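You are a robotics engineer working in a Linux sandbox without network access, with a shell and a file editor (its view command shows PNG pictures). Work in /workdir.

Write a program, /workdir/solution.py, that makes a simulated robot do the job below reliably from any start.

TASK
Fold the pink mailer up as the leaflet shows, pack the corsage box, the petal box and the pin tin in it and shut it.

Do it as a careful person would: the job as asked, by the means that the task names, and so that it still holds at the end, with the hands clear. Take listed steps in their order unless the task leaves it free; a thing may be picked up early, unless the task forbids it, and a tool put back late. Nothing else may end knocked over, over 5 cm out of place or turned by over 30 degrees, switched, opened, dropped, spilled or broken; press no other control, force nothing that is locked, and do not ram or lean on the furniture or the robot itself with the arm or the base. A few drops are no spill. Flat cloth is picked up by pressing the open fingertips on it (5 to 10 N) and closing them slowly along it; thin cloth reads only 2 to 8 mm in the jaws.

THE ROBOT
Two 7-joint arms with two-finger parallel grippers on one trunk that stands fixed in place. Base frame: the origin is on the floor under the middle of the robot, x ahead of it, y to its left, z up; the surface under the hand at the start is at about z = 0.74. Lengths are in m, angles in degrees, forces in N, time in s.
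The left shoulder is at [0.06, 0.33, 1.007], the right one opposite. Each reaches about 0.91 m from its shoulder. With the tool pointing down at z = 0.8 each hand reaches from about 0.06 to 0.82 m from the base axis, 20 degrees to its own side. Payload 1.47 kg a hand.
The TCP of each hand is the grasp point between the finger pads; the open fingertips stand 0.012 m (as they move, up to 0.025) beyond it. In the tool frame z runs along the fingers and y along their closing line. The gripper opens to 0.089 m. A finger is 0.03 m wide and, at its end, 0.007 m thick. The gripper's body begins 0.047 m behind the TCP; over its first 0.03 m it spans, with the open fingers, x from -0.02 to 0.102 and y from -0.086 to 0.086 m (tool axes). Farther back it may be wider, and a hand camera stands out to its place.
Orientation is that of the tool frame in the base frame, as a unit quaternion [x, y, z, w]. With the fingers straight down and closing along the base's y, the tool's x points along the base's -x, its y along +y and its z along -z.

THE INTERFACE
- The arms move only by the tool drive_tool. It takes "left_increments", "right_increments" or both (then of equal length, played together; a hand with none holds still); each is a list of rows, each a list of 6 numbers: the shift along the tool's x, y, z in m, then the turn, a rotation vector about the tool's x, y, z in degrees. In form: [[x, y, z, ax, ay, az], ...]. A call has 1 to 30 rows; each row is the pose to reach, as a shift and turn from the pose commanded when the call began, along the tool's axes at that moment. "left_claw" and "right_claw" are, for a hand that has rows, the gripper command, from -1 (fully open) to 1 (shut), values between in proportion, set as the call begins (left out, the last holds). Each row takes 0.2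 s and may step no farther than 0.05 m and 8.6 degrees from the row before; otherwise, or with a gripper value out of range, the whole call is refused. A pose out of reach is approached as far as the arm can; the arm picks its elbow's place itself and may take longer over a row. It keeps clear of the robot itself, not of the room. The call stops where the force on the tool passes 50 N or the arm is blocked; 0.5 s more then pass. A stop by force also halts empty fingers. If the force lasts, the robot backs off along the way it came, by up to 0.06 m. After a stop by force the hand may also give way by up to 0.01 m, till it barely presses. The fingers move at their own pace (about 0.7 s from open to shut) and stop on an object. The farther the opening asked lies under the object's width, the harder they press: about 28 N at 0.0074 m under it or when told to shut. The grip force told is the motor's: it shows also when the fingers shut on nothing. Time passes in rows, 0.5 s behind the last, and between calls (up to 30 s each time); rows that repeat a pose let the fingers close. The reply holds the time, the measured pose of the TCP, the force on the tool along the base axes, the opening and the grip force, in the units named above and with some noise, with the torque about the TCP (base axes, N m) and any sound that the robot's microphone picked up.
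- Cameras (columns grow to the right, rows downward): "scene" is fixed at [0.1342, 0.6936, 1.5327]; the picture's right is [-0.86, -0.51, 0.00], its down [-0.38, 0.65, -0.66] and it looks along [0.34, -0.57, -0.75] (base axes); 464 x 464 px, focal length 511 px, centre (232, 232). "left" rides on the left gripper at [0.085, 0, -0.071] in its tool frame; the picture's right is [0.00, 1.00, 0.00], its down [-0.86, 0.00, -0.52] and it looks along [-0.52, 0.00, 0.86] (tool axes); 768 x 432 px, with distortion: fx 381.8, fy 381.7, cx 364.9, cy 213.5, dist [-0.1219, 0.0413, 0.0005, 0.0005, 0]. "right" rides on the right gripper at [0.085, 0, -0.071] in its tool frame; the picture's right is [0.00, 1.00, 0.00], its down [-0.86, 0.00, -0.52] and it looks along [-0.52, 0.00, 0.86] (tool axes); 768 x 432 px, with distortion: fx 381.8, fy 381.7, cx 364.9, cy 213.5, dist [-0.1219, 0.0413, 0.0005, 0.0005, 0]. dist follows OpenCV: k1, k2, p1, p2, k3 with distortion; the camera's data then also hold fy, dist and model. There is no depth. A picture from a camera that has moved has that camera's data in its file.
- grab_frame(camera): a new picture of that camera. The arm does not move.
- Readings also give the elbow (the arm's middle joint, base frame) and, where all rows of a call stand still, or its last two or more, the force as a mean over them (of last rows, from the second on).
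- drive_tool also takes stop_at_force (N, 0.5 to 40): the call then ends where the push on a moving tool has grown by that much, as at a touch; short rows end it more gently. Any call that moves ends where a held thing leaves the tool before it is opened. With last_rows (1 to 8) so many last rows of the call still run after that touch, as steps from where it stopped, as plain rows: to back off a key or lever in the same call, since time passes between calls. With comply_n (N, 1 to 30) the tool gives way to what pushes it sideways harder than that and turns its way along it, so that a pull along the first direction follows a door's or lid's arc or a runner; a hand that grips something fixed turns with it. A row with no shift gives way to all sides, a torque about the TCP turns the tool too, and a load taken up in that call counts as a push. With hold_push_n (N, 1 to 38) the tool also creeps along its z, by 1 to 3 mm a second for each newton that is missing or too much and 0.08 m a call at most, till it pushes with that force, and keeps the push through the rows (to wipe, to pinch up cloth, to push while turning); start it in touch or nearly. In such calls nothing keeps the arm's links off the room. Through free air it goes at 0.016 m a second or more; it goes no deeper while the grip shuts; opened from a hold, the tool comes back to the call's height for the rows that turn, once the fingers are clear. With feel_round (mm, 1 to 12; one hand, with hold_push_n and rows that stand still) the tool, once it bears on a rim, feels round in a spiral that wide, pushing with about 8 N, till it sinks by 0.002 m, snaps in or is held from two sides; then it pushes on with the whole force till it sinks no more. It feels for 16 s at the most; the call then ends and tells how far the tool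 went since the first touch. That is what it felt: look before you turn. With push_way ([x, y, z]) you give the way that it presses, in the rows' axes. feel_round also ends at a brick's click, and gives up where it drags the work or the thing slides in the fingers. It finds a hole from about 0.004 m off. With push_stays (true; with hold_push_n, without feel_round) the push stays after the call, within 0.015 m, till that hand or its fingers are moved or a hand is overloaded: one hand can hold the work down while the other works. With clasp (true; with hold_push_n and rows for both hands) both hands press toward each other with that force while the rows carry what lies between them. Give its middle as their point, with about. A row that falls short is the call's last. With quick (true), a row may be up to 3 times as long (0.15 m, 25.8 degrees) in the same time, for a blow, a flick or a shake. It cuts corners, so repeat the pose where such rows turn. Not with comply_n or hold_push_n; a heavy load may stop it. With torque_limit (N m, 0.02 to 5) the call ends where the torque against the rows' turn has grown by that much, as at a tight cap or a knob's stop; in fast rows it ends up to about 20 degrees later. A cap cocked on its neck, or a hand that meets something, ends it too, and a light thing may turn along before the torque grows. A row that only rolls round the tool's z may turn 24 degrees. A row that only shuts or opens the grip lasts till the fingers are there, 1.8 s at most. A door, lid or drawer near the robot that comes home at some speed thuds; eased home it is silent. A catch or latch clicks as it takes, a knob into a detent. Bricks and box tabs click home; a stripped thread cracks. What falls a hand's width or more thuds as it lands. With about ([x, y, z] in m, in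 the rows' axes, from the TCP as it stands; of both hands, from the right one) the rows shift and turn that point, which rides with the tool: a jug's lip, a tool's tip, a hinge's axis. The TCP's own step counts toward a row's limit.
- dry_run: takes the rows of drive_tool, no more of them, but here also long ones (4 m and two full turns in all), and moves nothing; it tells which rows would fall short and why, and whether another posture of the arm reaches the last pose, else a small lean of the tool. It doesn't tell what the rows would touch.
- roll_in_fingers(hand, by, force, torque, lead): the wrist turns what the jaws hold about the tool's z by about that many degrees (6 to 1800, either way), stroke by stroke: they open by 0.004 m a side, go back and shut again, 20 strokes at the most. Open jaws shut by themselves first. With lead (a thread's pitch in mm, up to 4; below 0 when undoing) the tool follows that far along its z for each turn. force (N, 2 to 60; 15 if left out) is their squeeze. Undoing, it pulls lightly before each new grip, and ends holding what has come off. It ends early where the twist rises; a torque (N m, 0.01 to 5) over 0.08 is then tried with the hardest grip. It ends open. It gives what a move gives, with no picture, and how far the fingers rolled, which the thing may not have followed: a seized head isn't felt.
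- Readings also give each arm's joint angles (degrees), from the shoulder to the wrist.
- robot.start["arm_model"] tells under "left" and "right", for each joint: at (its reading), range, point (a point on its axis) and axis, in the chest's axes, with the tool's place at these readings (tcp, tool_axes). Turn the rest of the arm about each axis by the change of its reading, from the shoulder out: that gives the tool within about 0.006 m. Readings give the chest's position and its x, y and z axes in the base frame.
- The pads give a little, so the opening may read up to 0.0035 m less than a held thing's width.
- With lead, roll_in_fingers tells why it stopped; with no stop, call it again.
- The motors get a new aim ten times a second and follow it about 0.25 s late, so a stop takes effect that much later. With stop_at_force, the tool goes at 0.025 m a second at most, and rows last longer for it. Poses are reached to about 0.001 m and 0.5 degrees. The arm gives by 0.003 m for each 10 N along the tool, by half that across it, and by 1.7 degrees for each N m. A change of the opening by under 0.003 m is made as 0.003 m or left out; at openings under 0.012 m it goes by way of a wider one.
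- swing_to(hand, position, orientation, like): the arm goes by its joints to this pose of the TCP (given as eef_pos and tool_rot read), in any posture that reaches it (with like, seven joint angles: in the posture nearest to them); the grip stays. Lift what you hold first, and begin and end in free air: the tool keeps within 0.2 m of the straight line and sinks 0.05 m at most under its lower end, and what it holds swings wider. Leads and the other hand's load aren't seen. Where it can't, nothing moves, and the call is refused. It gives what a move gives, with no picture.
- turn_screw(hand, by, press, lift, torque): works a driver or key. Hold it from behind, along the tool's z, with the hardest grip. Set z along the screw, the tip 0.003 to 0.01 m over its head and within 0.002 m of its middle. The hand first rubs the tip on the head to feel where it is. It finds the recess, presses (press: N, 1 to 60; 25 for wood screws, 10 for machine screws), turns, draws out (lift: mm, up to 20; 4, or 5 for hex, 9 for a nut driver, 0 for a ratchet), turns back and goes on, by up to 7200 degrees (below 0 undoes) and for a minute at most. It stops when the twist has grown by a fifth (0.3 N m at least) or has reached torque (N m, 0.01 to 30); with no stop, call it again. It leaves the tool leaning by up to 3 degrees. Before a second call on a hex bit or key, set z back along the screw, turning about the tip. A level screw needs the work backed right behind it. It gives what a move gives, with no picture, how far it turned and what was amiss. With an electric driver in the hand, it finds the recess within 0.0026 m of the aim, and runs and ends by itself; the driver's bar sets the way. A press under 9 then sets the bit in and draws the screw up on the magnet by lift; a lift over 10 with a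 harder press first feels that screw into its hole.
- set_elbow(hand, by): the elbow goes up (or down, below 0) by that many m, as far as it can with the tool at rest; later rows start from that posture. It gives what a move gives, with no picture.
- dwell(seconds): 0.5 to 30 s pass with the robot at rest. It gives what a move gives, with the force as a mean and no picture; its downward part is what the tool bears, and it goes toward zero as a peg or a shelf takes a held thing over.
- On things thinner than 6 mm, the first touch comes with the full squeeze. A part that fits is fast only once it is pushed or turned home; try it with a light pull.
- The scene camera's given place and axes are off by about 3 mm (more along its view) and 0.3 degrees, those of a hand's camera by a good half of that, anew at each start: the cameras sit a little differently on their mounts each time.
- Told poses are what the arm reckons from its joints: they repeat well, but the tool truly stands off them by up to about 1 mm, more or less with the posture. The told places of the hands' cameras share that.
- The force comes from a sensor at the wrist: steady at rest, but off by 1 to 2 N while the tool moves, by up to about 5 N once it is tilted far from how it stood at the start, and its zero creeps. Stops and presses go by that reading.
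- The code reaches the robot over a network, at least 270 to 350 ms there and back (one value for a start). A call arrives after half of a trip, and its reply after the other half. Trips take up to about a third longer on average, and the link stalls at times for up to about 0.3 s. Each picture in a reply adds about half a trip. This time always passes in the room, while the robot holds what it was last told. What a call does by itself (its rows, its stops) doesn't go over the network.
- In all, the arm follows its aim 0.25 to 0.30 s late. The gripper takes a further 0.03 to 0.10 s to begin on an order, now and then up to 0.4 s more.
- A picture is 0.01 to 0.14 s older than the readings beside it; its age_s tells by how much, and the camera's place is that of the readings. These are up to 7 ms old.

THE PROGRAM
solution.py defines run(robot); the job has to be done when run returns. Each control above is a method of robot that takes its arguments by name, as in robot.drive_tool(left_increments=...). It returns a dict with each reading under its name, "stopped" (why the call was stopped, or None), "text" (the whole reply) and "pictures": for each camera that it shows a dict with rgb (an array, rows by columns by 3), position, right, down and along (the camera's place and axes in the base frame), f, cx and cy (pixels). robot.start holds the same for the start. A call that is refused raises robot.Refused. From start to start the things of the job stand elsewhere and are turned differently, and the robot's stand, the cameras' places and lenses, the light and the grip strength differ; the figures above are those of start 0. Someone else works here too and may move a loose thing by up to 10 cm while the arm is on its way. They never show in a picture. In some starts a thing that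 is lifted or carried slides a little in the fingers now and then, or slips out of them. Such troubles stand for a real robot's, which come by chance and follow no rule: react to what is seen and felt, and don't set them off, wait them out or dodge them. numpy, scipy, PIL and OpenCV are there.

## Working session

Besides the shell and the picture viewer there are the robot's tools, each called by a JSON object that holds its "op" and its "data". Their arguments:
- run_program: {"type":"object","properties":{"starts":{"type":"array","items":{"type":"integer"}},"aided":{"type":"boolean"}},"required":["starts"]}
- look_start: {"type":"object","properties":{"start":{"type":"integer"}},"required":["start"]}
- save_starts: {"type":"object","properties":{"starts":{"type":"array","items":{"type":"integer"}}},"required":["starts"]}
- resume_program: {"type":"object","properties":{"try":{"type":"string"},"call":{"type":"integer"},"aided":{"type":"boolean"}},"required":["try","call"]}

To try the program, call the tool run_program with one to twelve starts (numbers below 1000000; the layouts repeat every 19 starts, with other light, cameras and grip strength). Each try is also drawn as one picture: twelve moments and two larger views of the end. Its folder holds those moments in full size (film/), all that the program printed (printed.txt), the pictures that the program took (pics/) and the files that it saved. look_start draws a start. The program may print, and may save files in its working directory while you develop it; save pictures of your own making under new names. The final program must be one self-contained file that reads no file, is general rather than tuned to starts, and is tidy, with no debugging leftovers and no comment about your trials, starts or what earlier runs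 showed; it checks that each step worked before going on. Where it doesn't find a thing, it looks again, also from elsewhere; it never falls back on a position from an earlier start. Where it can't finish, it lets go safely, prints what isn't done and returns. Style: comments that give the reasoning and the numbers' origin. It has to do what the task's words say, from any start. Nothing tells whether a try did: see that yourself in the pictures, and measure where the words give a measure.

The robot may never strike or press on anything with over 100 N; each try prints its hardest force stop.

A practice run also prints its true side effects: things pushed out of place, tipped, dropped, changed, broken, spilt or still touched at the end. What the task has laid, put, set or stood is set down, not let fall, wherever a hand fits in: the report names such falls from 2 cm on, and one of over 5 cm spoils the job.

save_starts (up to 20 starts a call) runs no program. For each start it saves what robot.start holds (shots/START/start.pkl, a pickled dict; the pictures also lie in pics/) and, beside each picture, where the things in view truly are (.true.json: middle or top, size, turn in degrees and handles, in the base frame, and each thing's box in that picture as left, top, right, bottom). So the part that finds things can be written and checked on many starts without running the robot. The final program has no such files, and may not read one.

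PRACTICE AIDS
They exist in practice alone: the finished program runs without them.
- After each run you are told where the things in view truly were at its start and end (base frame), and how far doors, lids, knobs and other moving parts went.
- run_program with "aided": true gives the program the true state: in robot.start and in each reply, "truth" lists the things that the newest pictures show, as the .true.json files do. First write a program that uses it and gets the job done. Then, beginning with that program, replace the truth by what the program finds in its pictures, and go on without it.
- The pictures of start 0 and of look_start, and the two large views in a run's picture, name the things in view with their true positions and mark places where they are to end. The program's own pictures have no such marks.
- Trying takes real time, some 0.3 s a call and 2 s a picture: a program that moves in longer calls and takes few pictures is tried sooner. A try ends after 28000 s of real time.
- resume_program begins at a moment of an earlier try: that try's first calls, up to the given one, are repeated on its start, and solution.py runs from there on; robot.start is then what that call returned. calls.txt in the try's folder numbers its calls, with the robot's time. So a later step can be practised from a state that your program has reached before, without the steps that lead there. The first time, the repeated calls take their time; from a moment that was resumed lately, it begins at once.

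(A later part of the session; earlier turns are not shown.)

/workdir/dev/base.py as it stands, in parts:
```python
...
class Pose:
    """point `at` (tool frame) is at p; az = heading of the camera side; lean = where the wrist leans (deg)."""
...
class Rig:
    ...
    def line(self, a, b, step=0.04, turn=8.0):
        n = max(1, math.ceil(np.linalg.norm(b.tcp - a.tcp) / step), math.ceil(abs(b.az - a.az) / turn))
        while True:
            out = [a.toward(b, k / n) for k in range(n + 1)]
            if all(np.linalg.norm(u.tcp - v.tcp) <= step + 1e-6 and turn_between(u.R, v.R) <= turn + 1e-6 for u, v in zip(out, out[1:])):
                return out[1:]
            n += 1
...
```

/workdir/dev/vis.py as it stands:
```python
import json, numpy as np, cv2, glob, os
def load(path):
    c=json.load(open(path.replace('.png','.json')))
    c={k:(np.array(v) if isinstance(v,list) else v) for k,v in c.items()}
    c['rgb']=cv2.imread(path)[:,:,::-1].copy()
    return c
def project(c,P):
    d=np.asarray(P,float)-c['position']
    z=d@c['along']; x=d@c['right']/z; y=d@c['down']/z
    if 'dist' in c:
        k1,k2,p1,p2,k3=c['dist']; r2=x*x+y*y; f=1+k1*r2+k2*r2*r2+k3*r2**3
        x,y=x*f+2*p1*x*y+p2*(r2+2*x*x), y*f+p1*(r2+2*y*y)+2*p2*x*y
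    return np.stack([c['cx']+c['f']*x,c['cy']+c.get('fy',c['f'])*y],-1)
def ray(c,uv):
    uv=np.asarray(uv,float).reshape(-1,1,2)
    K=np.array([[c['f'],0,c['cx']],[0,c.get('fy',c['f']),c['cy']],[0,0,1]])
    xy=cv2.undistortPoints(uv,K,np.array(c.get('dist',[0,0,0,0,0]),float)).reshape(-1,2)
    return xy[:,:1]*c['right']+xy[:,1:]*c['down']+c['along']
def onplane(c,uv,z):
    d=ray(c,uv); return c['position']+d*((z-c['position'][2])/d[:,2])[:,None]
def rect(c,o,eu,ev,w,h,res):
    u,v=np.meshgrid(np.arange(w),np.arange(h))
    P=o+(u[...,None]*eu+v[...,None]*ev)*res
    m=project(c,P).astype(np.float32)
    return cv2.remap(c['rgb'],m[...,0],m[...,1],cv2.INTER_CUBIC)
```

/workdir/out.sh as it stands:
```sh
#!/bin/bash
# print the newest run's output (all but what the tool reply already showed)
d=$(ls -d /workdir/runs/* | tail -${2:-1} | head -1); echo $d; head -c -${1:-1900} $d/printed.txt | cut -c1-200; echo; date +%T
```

{"op": "run_program", "data": {"starts": [0], "aided": true}}

```text
start 0: the program ran to its end; ended at 40 s after 20 calls; force stops 0; side effects: mailer is still touched; picture: runs/010_start0/film.png
truly, at the start (base frame, m): pink mailer middle [0.419, 0.2, 0.741], turned -79.0 degrees; corsage box middle [0.517, -0.177, 0.756], turned -90.0 degrees; pink mailer inside top [0.423, 0.201, 0.743], turned -79.0 degrees; petal box middle [0.432, -0.177, 0.755], turned -90.0 degrees; pin tin middle [0.347, -0.177, 0.754], turned -90.0 degrees; order board middle [0.432, -0.177, 0.743], turned -90.0 degrees; pink mailer front wall middle [0.328, 0.183, 0.741], turned to 0.0 degrees (shut 90.0, open 0.0); pink mailer back wall middle [0.511, 0.217, 0.741], turned to -0.0 degrees (shut 90.0, open 0.0); pink mailer left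 outer wall middle [0.394, 0.333, 0.741], turned to 0.0 degrees (shut 90.0, open 0.0); pink mailer left front ear middle [0.306, 0.309, 0.741], turned to -0.0 degrees (shut 90.0, open 0.0); pink mailer right outer wall middle [0.444, 0.067, 0.741], turned to 0.0 degrees (shut 90.0, open 0.0); pink mailer left back ear middle [0.486, 0.342, 0.741], turned to 0.0 degrees (shut 90.0, open 0.0); pink mailer left wall top middle [0.388, 0.367, 0.741], turned to 0.0 degrees (shut 90.0, open 0.0); pink mailer right front ear middle [0.352, 0.058, 0.741], turned to -0.0 degrees (shut 90.0, open 0.0); pink mailer right back ear middle [0.533, 0.092, 0.741], turned to 0.0 degrees (shut 90.0, open 0.0); pink mailer right wall top middle [0.45, 0.033, 0.741], turned to 0.0 degrees (shut 90.0, open 0.0)
truly, at the end (base frame, m): pink mailer middle [0.413, 0.198, 0.741], turned -81.0 degrees; pink mailer inside top [0.417, 0.198, 0.743], turned -81.0 degrees; pin tin middle [0.347, -0.177, 0.754], turned -90.0 degrees; pink mailer back wall middle [0.505, 0.213, 0.741], turned to 0.0 degrees (shut 90.0, open 0.0); pink mailer front wall middle [0.322, 0.183, 0.742], turned to 0.6 degrees (shut 90.0, open 0.0); pink mailer right back ear middle [0.524, 0.087, 0.742], turned to 0.0 degrees (shut 90.0, open 0.0); pink mailer lid middle [0.595, 0.228, 0.742], turned to -0.0 degrees (shut 90.0, open 0.0); pink mailer right front ear middle [0.343, 0.057, 0.742], turned to 0.0 degrees (shut 90.0, open 0.0); pink mailer right outer wall middle [0.435, 0.065, 0.742], turned to 0.0 degrees (shut 90.0, open 0.0); pink mailer left back ear middle [0.483, 0.338, 0.742], turned to 0.0 degrees (shut 90.0, open 0.0); pink mailer right wall top middle [0.441, 0.03, 0.742], turned to -0.0 degrees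 (shut 90.0, open 0.0); pink mailer left outer wall middle [0.391, 0.331, 0.742], turned to 0.0 degrees (shut 90.0, open 0.0); pink mailer left front ear middle [0.302, 0.309, 0.742], turned to -0.0 degrees (shut 90.0, open 0.0); pink mailer left lid wing middle [0.578, 0.342, 0.742], turned to 0.0 degrees (shut 90.0, open 0.0); pink mailer right inner wall middle [0.446, -0.004, 0.742], turned to -0.0 degrees (shut 90.0, open 0.0); pink mailer left wall top middle [0.386, 0.365, 0.742], turned to 0.0 degrees (shut 90.0, open 0.0)
truly, parts that move: pink mailer front wall turns from 90 (shut) to 0 (open) degrees: 0 at the start, 0 to 2.2 on the way, 0.6 at the end; pink mailer back wall turns from 90 (shut) to 0 (open) degrees: -0 at the start, -0 to -0 on the way, 0 at the end; pink mailer left outer wall turns from 90 (shut) to 0 (open) degrees: 0 at the start, 0 to 0 on the way, 0 at the end; pink mailer left front ear turns from 90 (shut) to 0 (open) degrees: -0 at the start, -0 to -0 on the way, -0 at the end; pink mailer right outer wall turns from 90 (shut) to 0 (open) degrees: 0 at the start, 0 to 0 on the way, 0 at the end; pink mailer left back ear turns from 90 (shut) to 0 (open) degrees: 0 at the start, 0 to 0 on the way, 0 at the end; pink mailer left wall top turns from 90 (shut) to 0 (open) degrees: 0 at the start, 0 to 0 on the way, 0 at the end; pink mailer right front ear turns from 90 (shut) to 0 (open) degrees: -0 at the start, -0 to -0 on the way, 0 at the end
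chest axes: [[1.0, 0.0, 0.0], [0.0, 1.0, 0.0], [0.0, 0.0, 1.0]] [0.0191, 0.3791, 1.298]
chest axes: [[1.0, 0.0, 0.0], [0.0, 1.0, 0.0], [0.0, 0.0, 1.0]] [0.178, -0.347, 1.28]
   q [37.7, -21.9, -15.7, 123.8, -6.0, 77.5, -155.7] [-25.0, 14.9, 40.5, 98.2, -10.1, 70.6, -162.2]
   q [21.4, 28.3, -14.4, 113.1, 32.0, 66.9, 88.0] [21.6, 37.8, 45.9, 113.2, -38.3, 45.2, -10.8]
[0.2361, 0.2751, 1.2411] [0.2401, -0.2181, 1.2158]
touch      t=15.2 | l p=[ 45.8 -30.3  10.5] e=[0. 0. 0.] F=[-1.8  0.   1.7] w=8.7 | 
touch      t=17.6 | r p=[-131.3  -30.4   -0.3] e=[0. 0. 0.] F=[-0.1  0.   0.4] w=0.0 | 
press      t=20.1 | l p=[ 44.6 -33.4   3.1] e=[-1.2 -3.  -7.4] F=[ 3.2  4.2 18.1] w=11.5 | 
   T ([0.413, 0.198, 0.741], -80.0, 0) 
x          t=22.4 | r p=[-129.4  -29.7   -0.2] e=[-9.4  0.3  0.8] F=[-14.2  -5.9   7.8] w=0.0 | 
up         t=23.8 | r p=[-128.9  -29.3    2.1] e=[-10.2   0.7  -2.4] F=[-13.5  -1.9  -0.2] w=0.0 | FW=2.2
up         t=25.4 | r p=[-117.8  -29.7    9.7] e=[ 0.3  0.3 -0.2] F=[-0.1  0.1 -0.1] w=0.0 | FW=0.6
up         t=26.7 | r p=[-117.1  -29.2   15.3] e=[-0.1  0.8 -0.1] F=[-0.2 -0.1  0. ] w=0.0 | FW=0.6
up         t=28.0 | r p=[-114.9  -29.8   20.7] e=[0.4 0.2 0.1] F=[-0.4 -0.   0.2] w=0.0 | FW=0.6
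up         t=29.4 | r p=[-113.   -29.8   26.1] e=[0.3 0.2 0.4] F=[-0.3 -0.   0.1] w=0.0 | FW=0.6
up         t=30.8 | r p=[-111.   -29.8   30.6] e=[-0.2  0.2  0.1] F=[-0.4  0.1  0. ] w=0.0 | FW=0.6
up         t=32.3 | r p=[-107.8  -30.1   34.8] e=[ 0.2 -0.1 -0.3] F=[-0.4  0.1  0. ] w=0.0 | FW=0.6
up         t=33.7 | r p=[-104.7  -29.7   39.4] e=[ 0.1  0.3 -0.2] F=[-0.2  0.   0.2] w=0.0 | FW=0.6
dwell      t=37.6 | l p=[ 44.8 -33.7   3.3] e=[-1.  -3.4 -7.2] F=[ 3.8  3.8 18.2] w=11.3 | r p=[-104.8  -29.9   39.5] e=[-0.   0.1 -0.1] F=[-0.3  0.1  0.1] w=0.0 | FW=0.6
off        t=39.4 | l p=[ 44.8 -33.8   3.3] e=[-1.  -3.5 -7.2] F=[ 3.9  3.8 18.1] w=11.3 | r p=[-144.6  -29.7   39.7] e=[0.2 0.2 0.2] F=[-0.3  0.1  0.1] w=0.0 | FW=0.6
   T ([0.413, 0.198, 0.741], -81.0, 0) FW=1
```

```bash
cd /workdir; ./out.sh
```

```text
/workdir/runs/010_start0
chest axes: [[1.0, 0.0, 0.0], [0.0, 1.0, 0.0], [0.0, 0.0, 1.0]] [0.0191, 0.3791, 1.298]
chest axes: [[1.0,

16:57:18
```

```bash
cd /workdir
python3 - <<'EOF'
import json,numpy as np
np.set_printoptions(suppress=True,precision=1)
from collections import defaultdict
D=defaultdict(list)
for s in range(19):
    T={}
    for c in ['scene','left','right']:
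        for t in json.load(open(f'shots/{s}/pics/000_{c}.true.json'))['things']: T[t['name']]=t
    m=T['pink mailer']; c=np.array(m['centre'][:2]); psi=np.radians(m['yaw']+90)
    # refine psi by symmetry: pivots of walls lie on the axes
    e=[]
    for n,t in T.items():
        if 'pivot' in t and 'ear' not in n and 'wing' not in n:
            d=np.array(t['centre'][:2])-c; a=np.arctan2(d[1],d[0])-psi
            e.append(((a+np.pi/4)%(np.pi/2)-np.pi/4,d@d))
    e=np.array(e); psi+=np.average(e[:,0],weights=e[:,1])
    R=np.array([[np.cos(psi),-np.sin(psi)],[np.sin(psi),np.cos(psi)]])
    for n,t in T.items():
        if 'pivot' in t:
            v=np.r_[(np.array(t['pivot'][:2])-c)@R,(np.array(t['centre'][:2])-c)@R]*1000
            if 'right' in n: v[1]*=-1; v[3]*=-1
            D[n.replace('pink mailer ','').replace('left ','').replace('right ','')].append(v)
for n,v in D.items(): print(n,len(v),np.mean(v,0))
EOF
python3 - <<'EOF'
import sys; sys.path.insert(0,'/workdir/dev')
from vis import *
from PIL import Image, ImageDraw
# rectified lid part from the start picture of start 0 (left camera), 0.4 mm/px with a 10 mm grid
a=np.radians(10.6); X=np.array([np.cos(a),np.sin(a),0]); Y=np.array([-np.sin(a),np.cos(a),0])
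C=np.array([.4192,.2,.7428])
c=load('/workdir/shots/0/pics/000_left.png')
im=Image.fromarray(rect(c,C+0.32*X+0.26*Y,-Y,-X,1300,1000,0.0004)); d=ImageDraw.Draw(im)
for x in range(-80,330,20): d.line([(0,(320-x)*2.5),(12,(320-x)*2.5)],fill='blue'); d.text((14,(320-x)*2.5-5),str(x),fill='blue')
for y in range(-260,270,20): d.line([((260-y)*2.5,0),((260-y)*2.5,12)],fill='blue'); d.text(((260-y)*2.5-8,14),str(y),fill='blue')
im.save('/tmp/m.png')
EOF
```

```text
front wall 19 [-61.4   0.  -92.6  -0. ]
back wall 19 [61.6 -0.  93.2 -0. ]
outer wall 34 [  0.  103.2   0.1 135. ]
front ear 30 [-93.7  99.9 -91.8 127.4]
back ear 30 [ 93.7  99.8  91.7 127.3]
wall top 29 [  0.1 166.3   0.  169.8]
lid 7 [124.5   0.1 184.5  -0.1]
lid wing 6 [182.9  92.  185.5 115.6]
inner wall 19 [  0.  173.1   0.  204. ]
```

View /tmp/m.png

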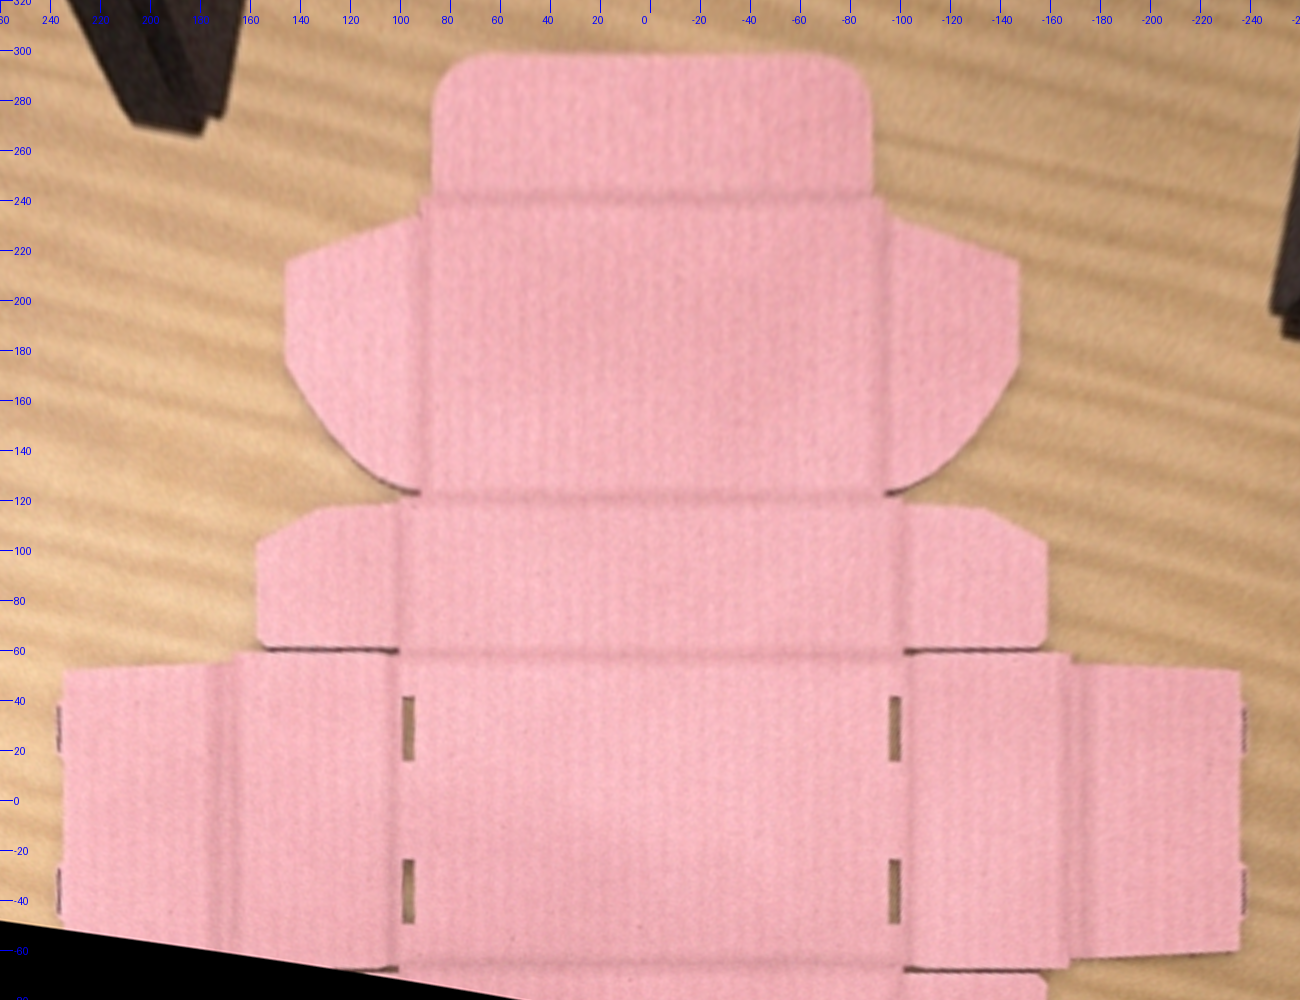

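```bash
cd /workdir && ls && cat dev/base.py && cat dev/e2.py && cat dev/vis.py && cat out.sh && ls runs
```

```text
dev
out.sh
pics
runs
shots
solution.py
start0
import math
import numpy as np
import cv2
from scipy.spatial.transform import Rotation as Rot

def rx(a): return Rot.from_euler('x', a, degrees=True).as_matrix()
def ry(a): return Rot.from_euler('y', a, degrees=True).as_matrix()
def rz(a): return Rot.from_euler('z', a, degrees=True).as_matrix()
def V(*a): return np.array(a, float)
def cs(a): return V(math.cos(math.radians(a)), math.sin(math.radians(a)))
DOWN0 = np.diag([1., -1, -1])
OPEN = 0.0889
HANDS = ('left', 'right')
def tip_z(w): return -0.0299 + math.sqrt(0.055**2 - (w / 2 - 0.009)**2)
def claw_for(w): return float(np.clip(1 - 2 * w / OPEN, -1, 1))

class Pose:
    """point `at` (tool frame) is at p; az = heading of the camera side; lean = where the wrist leans (deg)."""
    def __init__(self, p, az, lean=(0, 0), at=(0, 0, 0)):
        self.p, self.az, self.lean, self.at = V(*p), float(az), V(*lean), V(*at)
        self.R = Rot.from_rotvec([-self.lean[1], self.lean[0], 0], degrees=True).as_matrix() @ rz(self.az) @ DOWN0
        self.tcp = self.p - self.R @ self.at
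    def about(self, at): return Pose(self.tcp + self.R @ V(*at), self.az, self.lean, at)
    def moved(self, d): return Pose(self.p + V(*d), self.az, self.lean, self.at)
    def toward(self, b, s):
        a = self.about(b.at)
        return Pose(a.p + s * (b.p - a.p), a.az + s * (b.az - a.az), a.lean + s * (b.lean - a.lean), b.at)
    @staticmethod
    def of(tcp, R, az_near):
        up = -R[:, 2]; s = math.hypot(up[0], up[1])
        lean = up[:2] / max(s, 1e-9) * math.degrees(math.atan2(s, up[2]))
        x = Rot.from_rotvec([-lean[1], lean[0], 0], degrees=True).as_matrix().T @ R[:, 0]
        az = math.degrees(math.atan2(x[1], x[0]))
        return Pose(tcp, az_near + (az - az_near + 180) % 360 - 180, lean)

class Frame:
    def __init__(self, x, y, psi, z=0.74):
        self.o, self.psi, self.R = V(x, y, z), psi, rz(psi)
    def pt(self, *p): return self.o + self.R @ V(*p)
    def vec(self, *d): return self.R @ V(*d)
    def local(self, p): return (np.asarray(p) - self.o) @ self.R
    def pose(self, p, az, lean=(0, 0), at=(0, 0, 0)):
        return Pose(self.pt(*p), az + self.psi, self.R[:2, :2] @ V(*lean), at)

def turn_between(A, B): return math.degrees(Rot.from_matrix(A.T @ B).magnitude())

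class Rig:
    def __init__(self, robot):
        self.r = robot
        self.last = robot.start
        self.cmd = {}
        for h in HANDS: self.sync(h)
    def pose(self, h):
        p = V(*self.last[h + '_eef_pos'])
        s = 1 if h == 'left' else -1
        q = self.last[h + '_joint angles']
        near = self.cmd[h].az if h in self.cmd else math.degrees(math.atan2(p[1] - s * 0.33, p[0] - 0.06)) + s * q[6]
        return Pose.of(p, Rot.from_quat(self.last[h + '_tool_rot']).as_matrix(), near)
    def sync(self, h): self.cmd[h] = self.pose(h).about(self.cmd[h].at if h in self.cmd else (0, 0, 0))
    def force(self, h): return np.array(self.last[h + '_force'], float)
    def play(self, paths, claws=None, **kw):
        n = max(len(v) for v in paths.values())
        paths = {h: list(v) + [v[-1]] * (n - len(v)) for h, v in paths.items()}
        for i in range(0, n, 30):
            args = dict(kw)
            for h, v in paths.items():
                c = self.cmd[h]
                args[h + '_increments'] = [[float(x) for x in np.r_[c.R.T @ (b.tcp - c.tcp), Rot.from_matrix(c.R.T @ b.R).as_rotvec(degrees=True)]] for b in v[i:i + 30]]
                if claws and h in claws: args[h + '_claw'] = float(claws[h])
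            self.last = self.r.drive_tool(**args)
            for h, v in paths.items():
                self.cmd[h] = v[i:i + 30][-1]
            if self.last['stopped']:
                if 'as much as was asked' not in self.last['stopped']: print('stopped:', self.last['stopped'])
                for h in paths: self.sync(h)
                break
        return self.last
    def line(self, a, b, step=0.04, turn=8.0):
        n = max(1, math.ceil(np.linalg.norm(b.tcp - a.tcp) / step), math.ceil(abs(b.az - a.az) / turn))
        while True:
            out = [a.toward(b, k / n) for k in range(n + 1)]
            if all(np.linalg.norm(u.tcp - v.tcp) <= step + 1e-6 and turn_between(u.R, v.R) <= turn + 1e-6 for u, v in zip(out, out[1:])):
                return out[1:]
            n += 1
    def route(self, h, pts, step=0.04, turn=8.0):
        out = []; a = self.cmd[h]
        for b in pts:
            out += self.line(a, b, step, turn); a = b
        return out
    def go(self, h, *pts, step=0.04, turn=8.0, claw=None, **kw):
        return self.play({h: self.route(h, pts, step, turn)}, None if claw is None else {h: claw}, **kw)
    def both(self, L, R, step=0.04, turn=8.0, claws=None, **kw):
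        return self.play({'left': self.route('left', L, step, turn), 'right': self.route('right', R, step, turn)}, claws, **kw)

    # ---- debugging
    def show(self, tag, M, hands=HANDS, at=None):
        s = '%-10s t=%.1f' % (tag, self.last['time'])
        for h in hands:
            c = self.cmd[h]; m = self.pose(h).about(c.at)
            s += ' | %s p=%s e=%s F=%s w=%.1f' % (h[0], np.round(M.local(m.p) * 1000, 1), np.round(M.R.T @ (m.p - c.p) * 1000, 1), np.round(M.R.T @ self.force(h), 1), self.last[h + '_opening'] * 1000)
        for k in self.last:
            if 'sound' in k or 'click' in k or 'leant' in k or 'short' in k: s += ' ## %s %s' % (k, self.last[k])
        s += ' | ' + self.angles(self.last.get('truth', []))
        print(s)
    def angles(self, T):
        ab = lambda n: ''.join(w[0] for w in n.split()[2:]).upper() if n != 'pink mailer lid' else 'lid'
        return ' '.join('%s=%.1f' % (ab(t['name']), t['now']) for t in sorted(T, key=lambda t: t['name']) if 'now' in t and abs(t['now']) > 0.3)
    def joints(self):
        print('   q', self.last['left_joint angles'], self.last['right_joint angles'])
    def truth(self, *cams, quiet=False):
        T = {}
        for c in cams:
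            r = self.r.grab_frame(camera=c)
            for t in r.get('truth', []): T[t['name'].replace('pink mailer ', '')] = t
        ab = lambda n: ''.join(w[0] for w in n.split()).upper() if n != 'lid' else 'lid'
        if not quiet:
            m = T.get('pink mailer')
            print('   T', (m['centre'], m['yaw'], m['tilt']) if m else None, ' '.join('%s=%.0f' % (ab(n), t['now']) for n, t in sorted(T.items()) if 'now' in t and abs(t['now']) > 0.4))
        return T
np.set_printoptions(suppress=True, linewidth=200)
def ang(g, n):
    for t in g.last['truth']:
        if t['name'] == 'pink mailer ' + n: return t['now']
def run(robot):
    g = Rig(robot)
    M = Frame(0.4192, 0.2, 10.6)
    for h in HANDS:
        try:
            g.last = robot.set_elbow(hand=h, by=0.2); print(g.last['text'][-150:].split('\n')[-1], g.last[h + '_elbow'])
        except robot.Refused as e: print(e)
    g.joints()
    wh = 0.01
    TIP = (0, 0, tip_z(wh))
    H = lambda z: M.pose((0.045, -0.03, z), 90, (28, 15), TIP)
    Y = -0.03
    L = lambda x, z: M.pose((x, Y, z), 90, (0, 0), (0, 0.007, tip_z(0)))
    g.both([Pose((0.45,0.2,0.95), -90), H(0.1), H(0.02)], [Pose((0.45,-0.15,1.0), 180), L(-0.16,0.15), L(-0.131, 0.008)], claws={'right': 1, 'left': claw_for(wh)}); g.joints()
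    print(g.last['left_elbow'], g.last['right_elbow'])
    g.go('left', H(-0.005), step=0.003, stop_at_force=4); g.show('touch', M, ['left'])
    g.go('right', L(-0.131, -0.005), step=0.0015, stop_at_force=3); g.show('touch', M, ['right'])
    z0 = M.local(g.cmd['right'].p)[2] - 0.0007
    g.play({'left': [g.cmd['left']] * 8}, hold_push_n=18, push_stays=True); g.show('press', M, ['left'])
    g.truth('left')
    for x in np.arange(-0.120, -0.10, 0.002):
        g.go('right', L(x, z0), step=0.003); g.show('x', M, ['right'])
        if (M.R.T @ g.force('right'))[0] < -10: break
    x += 0.001
    for t in (5, 10, 15, 20, 25, 30, 35, 40):
        g.go('right', L(x + 0.061 * (1 - cs(t)[0]), z0 + 0.063 * cs(t)[1]), step=0.003); g.show('up', M, ['right'])
    g.last = robot.dwell(seconds=3); g.show('dwell', M)
    g.sync('right')
    g.go('right', g.cmd['right'].moved(M.vec(-0.04,0,0)), step=0.01); g.show('off', M)
    T = g.truth('left'); c = T['pink mailer']['centre']
    if ang(g, 'front wall') < 7: return
    M = Frame(c[0], c[1], T['pink mailer']['yaw'] + 90)
    w = 0.03
    def F(th, rho=0.05):
        c, s = cs(th)
        return M.pose((-0.0615 - rho * c - 0.0015 * s, Y, 0.0015 + rho * s - 0.0015 * c), 90, (-np.clip(110 - th, 10, 45), 0), (0, -w/2, tip_z(w)))
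    A = M.pose((-0.14, Y, 0.0065), 90, (-45, 0), (0, -w/2, tip_z(w)))
    g.go('right', A.moved((0,0,0.03)), A, claw=claw_for(w)); g.show('A', M, ['right']); g.joints()
    g.go('right', F(7.5), step=0.005); g.show('in', M, ['right'])
    at = 7.5
    for th in (20, 40, 60, 75, 90, 105, 120, 135):
        g.go('right', *[F(t) for t in np.arange(at + 5, th + 0.1, 5)], F(th), step=0.01); at = th
        g.show('th%d' % th, M, ['right'])
        if th >= 60:
            g.go('right', *[F(t) for t in np.arange(th - 8, th - 57, -8)], step=0.01); at = th - 56
            g.show('  back', M, ['right'])
    g.truth('left', 'scene')
    g.last = robot.dwell(seconds=10); g.show('later', M, [])
import json, numpy as np, cv2, glob, os
def load(path):
    c=json.load(open(path.replace('.png','.json')))
    c={k:(np.array(v) if isinstance(v,list) else v) for k,v in c.items()}
    c['rgb']=cv2.imread(path)[:,:,::-1].copy()
    return c
def project(c,P):
    d=np.asarray(P,float)-c['position']
    z=d@c['along']; x=d@c['right']/z; y=d@c['down']/z
    if 'dist' in c:
        k1,k2,p1,p2,k3=c['dist']; r2=x*x+y*y; f=1+k1*r2+k2*r2*r2+k3*r2**3
        x,y=x*f+2*p1*x*y+p2*(r2+2*x*x), y*f+p1*(r2+2*y*y)+2*p2*x*y
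    return np.stack([c['cx']+c['f']*x,c['cy']+c.get('fy',c['f'])*y],-1)
def ray(c,uv):
    uv=np.asarray(uv,float).reshape(-1,1,2)
    K=np.array([[c['f'],0,c['cx']],[0,c.get('fy',c['f']),c['cy']],[0,0,1]])
    xy=cv2.undistortPoints(uv,K,np.array(c.get('dist',[0,0,0,0,0]),float)).reshape(-1,2)
    return xy[:,:1]*c['right']+xy[:,1:]*c['down']+c['along']
def onplane(c,uv,z):
    d=ray(c,uv); return c['position']+d*((z-c['position'][2])/d[:,2])[:,None]
def rect(c,o,eu,ev,w,h,res):
    u,v=np.meshgrid(np.arange(w),np.arange(h))
    P=o+(u[...,None]*eu+v[...,None]*ev)*res
    m=project(c,P).astype(np.float32)
    return cv2.remap(c['rgb'],m[...,0],m[...,1],cv2.INTER_CUBIC)
#!/bin/bash
# print the newest run's output (all but what the tool reply already showed)
d=$(ls -d /workdir/runs/* | tail -${2:-1} | head -1); echo $d; head -c -${1:-1900} $d/printed.txt | cut -c1-200; echo; date +%T
002_start0
003_start0
004_start0
005_start0
006_start0
007_start0
008_start0
009_start0
010_start0
```

View /workdir/start0/pics/000_scene.png

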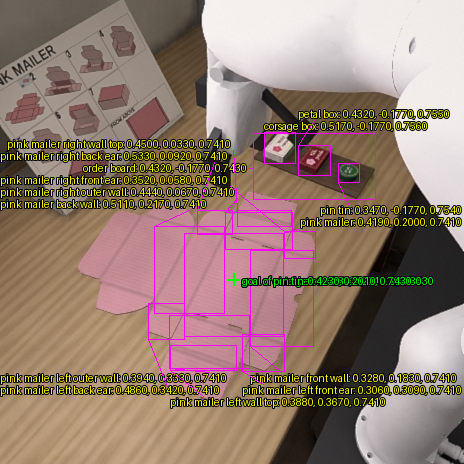

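View /workdir/start0/pics/000_left.png

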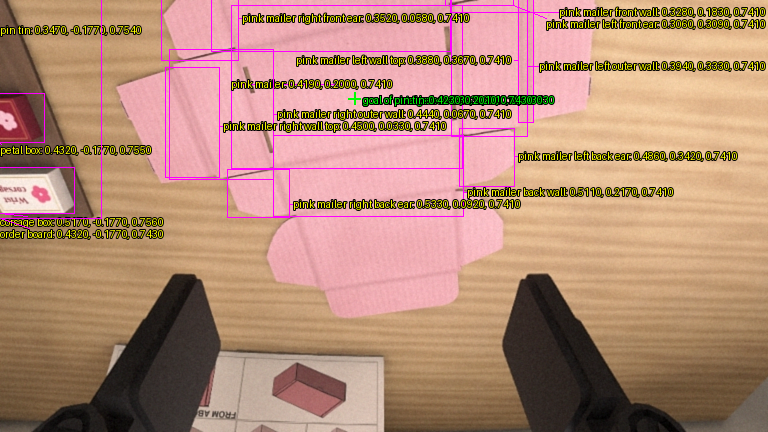

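```bash
cd /workdir && cat > dev/lay.py <<'E'
import json,glob,numpy as np
for s in range(19):
    T={}
    for f in glob.glob(f'shots/{s}/pics/*.true.json'):
        d=json.load(open(f))
        L=d if isinstance(d,list) else d.get('things',d)
        for t in L: T[t['name']]=t
    if s==0: print({k:v for k,v in T.items() if k in('order board','pink mailer','pin tin','pink mailer lid')}); print(list(T))
    m=T.get('pink mailer'); b=T.get('order board')
    out=f"{s:2d} M {m['centre'][:2]} psi {(m['yaw']+90+180)%360-180:.0f}"
    if b:
        a=np.radians(b['yaw']); R=np.array([[np.cos(a),-np.sin(a)],[np.sin(a),np.cos(a)]])
        c=np.array(b['centre'][:2])+np.array([[i*b['size'][0]/2,j*b['size'][1]/2] for i in(-1,1) for j in(-1,1)])@R.T
        out+=f"  B {b['centre'][:2]} yaw {b['yaw']:.0f} ymax {c[:,1].max():.3f} at x {c[c[:,1].argmax(),0]:.2f} xr {c[:,0].min():.2f}..{c[:,0].max():.2f}"
    for k in T:
        if 'leaf' in k: out+=f"  L {T[k]['centre']} {T[k]['yaw']}"
    print(out)
E
python3 dev/lay.py
```

```text
{'pink mailer': {'name': 'pink mailer', 'centre': [0.419, 0.2, 0.741], 'size': [0.206, 0.123, 0.003], 'yaw': -79.0, 'tilt': 0, 'foot_top_z': [0.74, 0.743], 'box': [231, 5, 462, 168]}, 'pin tin': {'name': 'pin tin', 'centre': [0.347, -0.177, 0.754], 'size': [0.046, 0.045, 0.017], 'yaw': -90.0, 'tilt': 0, 'foot_top_z': [0.746, 0.763], 'box': [-42, 5, -16, 55]}, 'order board': {'name': 'order board', 'centre': [0.432, -0.177, 0.743], 'size': [0.11, 0.26, 0.006], 'yaw': -90.0, 'tilt': 0, 'foot_top_z': [0.74, 0.746], 'box': [-42, -18, 101, 218]}}
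['pink mailer', 'corsage box', 'pink mailer inside', 'petal box', 'pin tin', 'order board', 'pink mailer front wall', 'pink mailer back wall', 'pink mailer left outer wall', 'pink mailer left front ear', 'pink mailer right outer wall', 'pink mailer left back ear', 'pink mailer left wall top', 'pink mailer right front ear', 'pink mailer right back ear', 'pink mailer right wall top']
 0 M [0.419, 0.2] psi 11  B [0.432, -0.177] yaw -90 ymax -0.122 at x 0.56 xr 0.30..0.56
 1 M [0.343, 0.181] psi -33  B [0.533, -0.214] yaw 93 ymax -0.152 at x 0.66 xr 0.40..0.67
 2 M [0.372, 0.109] psi -20
 3 M [0.479, 0.035] psi -47  B [0.41, -0.272] yaw 68 ymax -0.172 at x 0.31 xr 0.27..0.55
 4 M [0.585, 0.284] psi 50  B [0.567, -0.204] yaw -147 ymax -0.065 at x 0.54 xr 0.45..0.68
 5 M [0.473, 0.147] psi 28  B [0.567, -0.239] yaw -25 ymax -0.098 at x 0.57 xr 0.46..0.67
 6 M [0.49, 0.278] psi 21  B [0.511, -0.119] yaw -133 ymax 0.010 at x 0.45 xr 0.38..0.64
 7 M [0.369, 0.181] psi 0  B [0.351, -0.158] yaw 84 ymax -0.090 at x 0.23 xr 0.22..0.49
 8 M [0.438, 0.255] psi -13  B [0.559, -0.066] yaw 34 ymax 0.073 at x 0.53 xr 0.44..0.68
 9 M [0.525, 0.245] psi 33  B [0.504, -0.2] yaw -139 ymax -0.066 at x 0.46 xr 0.38..0.63
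10 M [0.427, 0.19] psi 32  B [0.495, -0.146] yaw 106 ymax -0.057 at x 0.60 xr 0.35..0.64
11 M [0.45, 0.105] psi 31  B [0.418, -0.304] yaw 88 ymax -0.244 at x 0.29 xr 0.29..0.55
12 M [0.388, 0.128] psi 29  B [0.38, -0.306] yaw -170 ymax -0.168 at x 0.41 xr 0.30..0.46
13 M [0.403, 0.238] psi 56  B [0.448, -0.153] yaw -137 ymax -0.020 at x 0.40 xr 0.32..0.58
14 M [0.524, 0.228] psi 12  B [0.47, -0.159] yaw -46 ymax -0.029 at x 0.53 xr 0.34..0.60
15 M [0.444, 0.236] psi -7  B [0.486, -0.156] yaw 35 ymax -0.018 at x 0.46 xr 0.37..0.61
16 M [0.447, 0.142] psi -22
17 M [0.394, -0.008] psi -34  B [0.458, -0.355] yaw 121 ymax -0.241 at x 0.54 xr 0.32..0.60
18 M [0.408, 0.145] psi 20
```

```bash
cd /workdir && cat > dev/top.py <<'E'
import sys; sys.path.insert(0,'dev')
from vis import *
ims=[]
for s in range(19):
    acc=None
    c=load(f'shots/{s}/pics/000_scene.png') if os.path.exists(f'shots/{s}/pics/000_scene.png') else load(sorted(glob.glob(f'shots/{s}/pics/*scene.png'))[0])
    im=rect(c,np.array([1.05,0.75,0.74]),np.array([0,-1.,0]),np.array([-1.,0,0]),300,250,0.004)
    im=np.ascontiguousarray(im)
    px=lambda x,y:(int((0.75-y)/0.004),int((1.05-x)/0.004))
    x0,y0=0.40,0.25
    cv2.rectangle(im,px(x0+0.302,y0+0.15),px(x0-0.125,y0-0.15),(0,255,0),1)
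    cv2.rectangle(im,px(x0+0.063,y0+0.238),px(x0-0.063,y0-0.238),(0,255,0),1)
    cv2.putText(im,str(s),(4,16),0,0.6,(255,255,0),2)
    ims.append(im)
ims.append(ims[0]*0)
G=np.vstack([np.hstack(ims[i:i+5]) for i in range(0,20,5)])
cv2.imwrite('pics/top.png',G[:,:,::-1])
E
python3 dev/top.py; ls shots/0/pics
```

```text
000_left.json
000_left.png
000_left.true.json
000_right.json
000_right.png
000_right.true.json
000_scene.json
000_scene.png
000_scene.true.json
```

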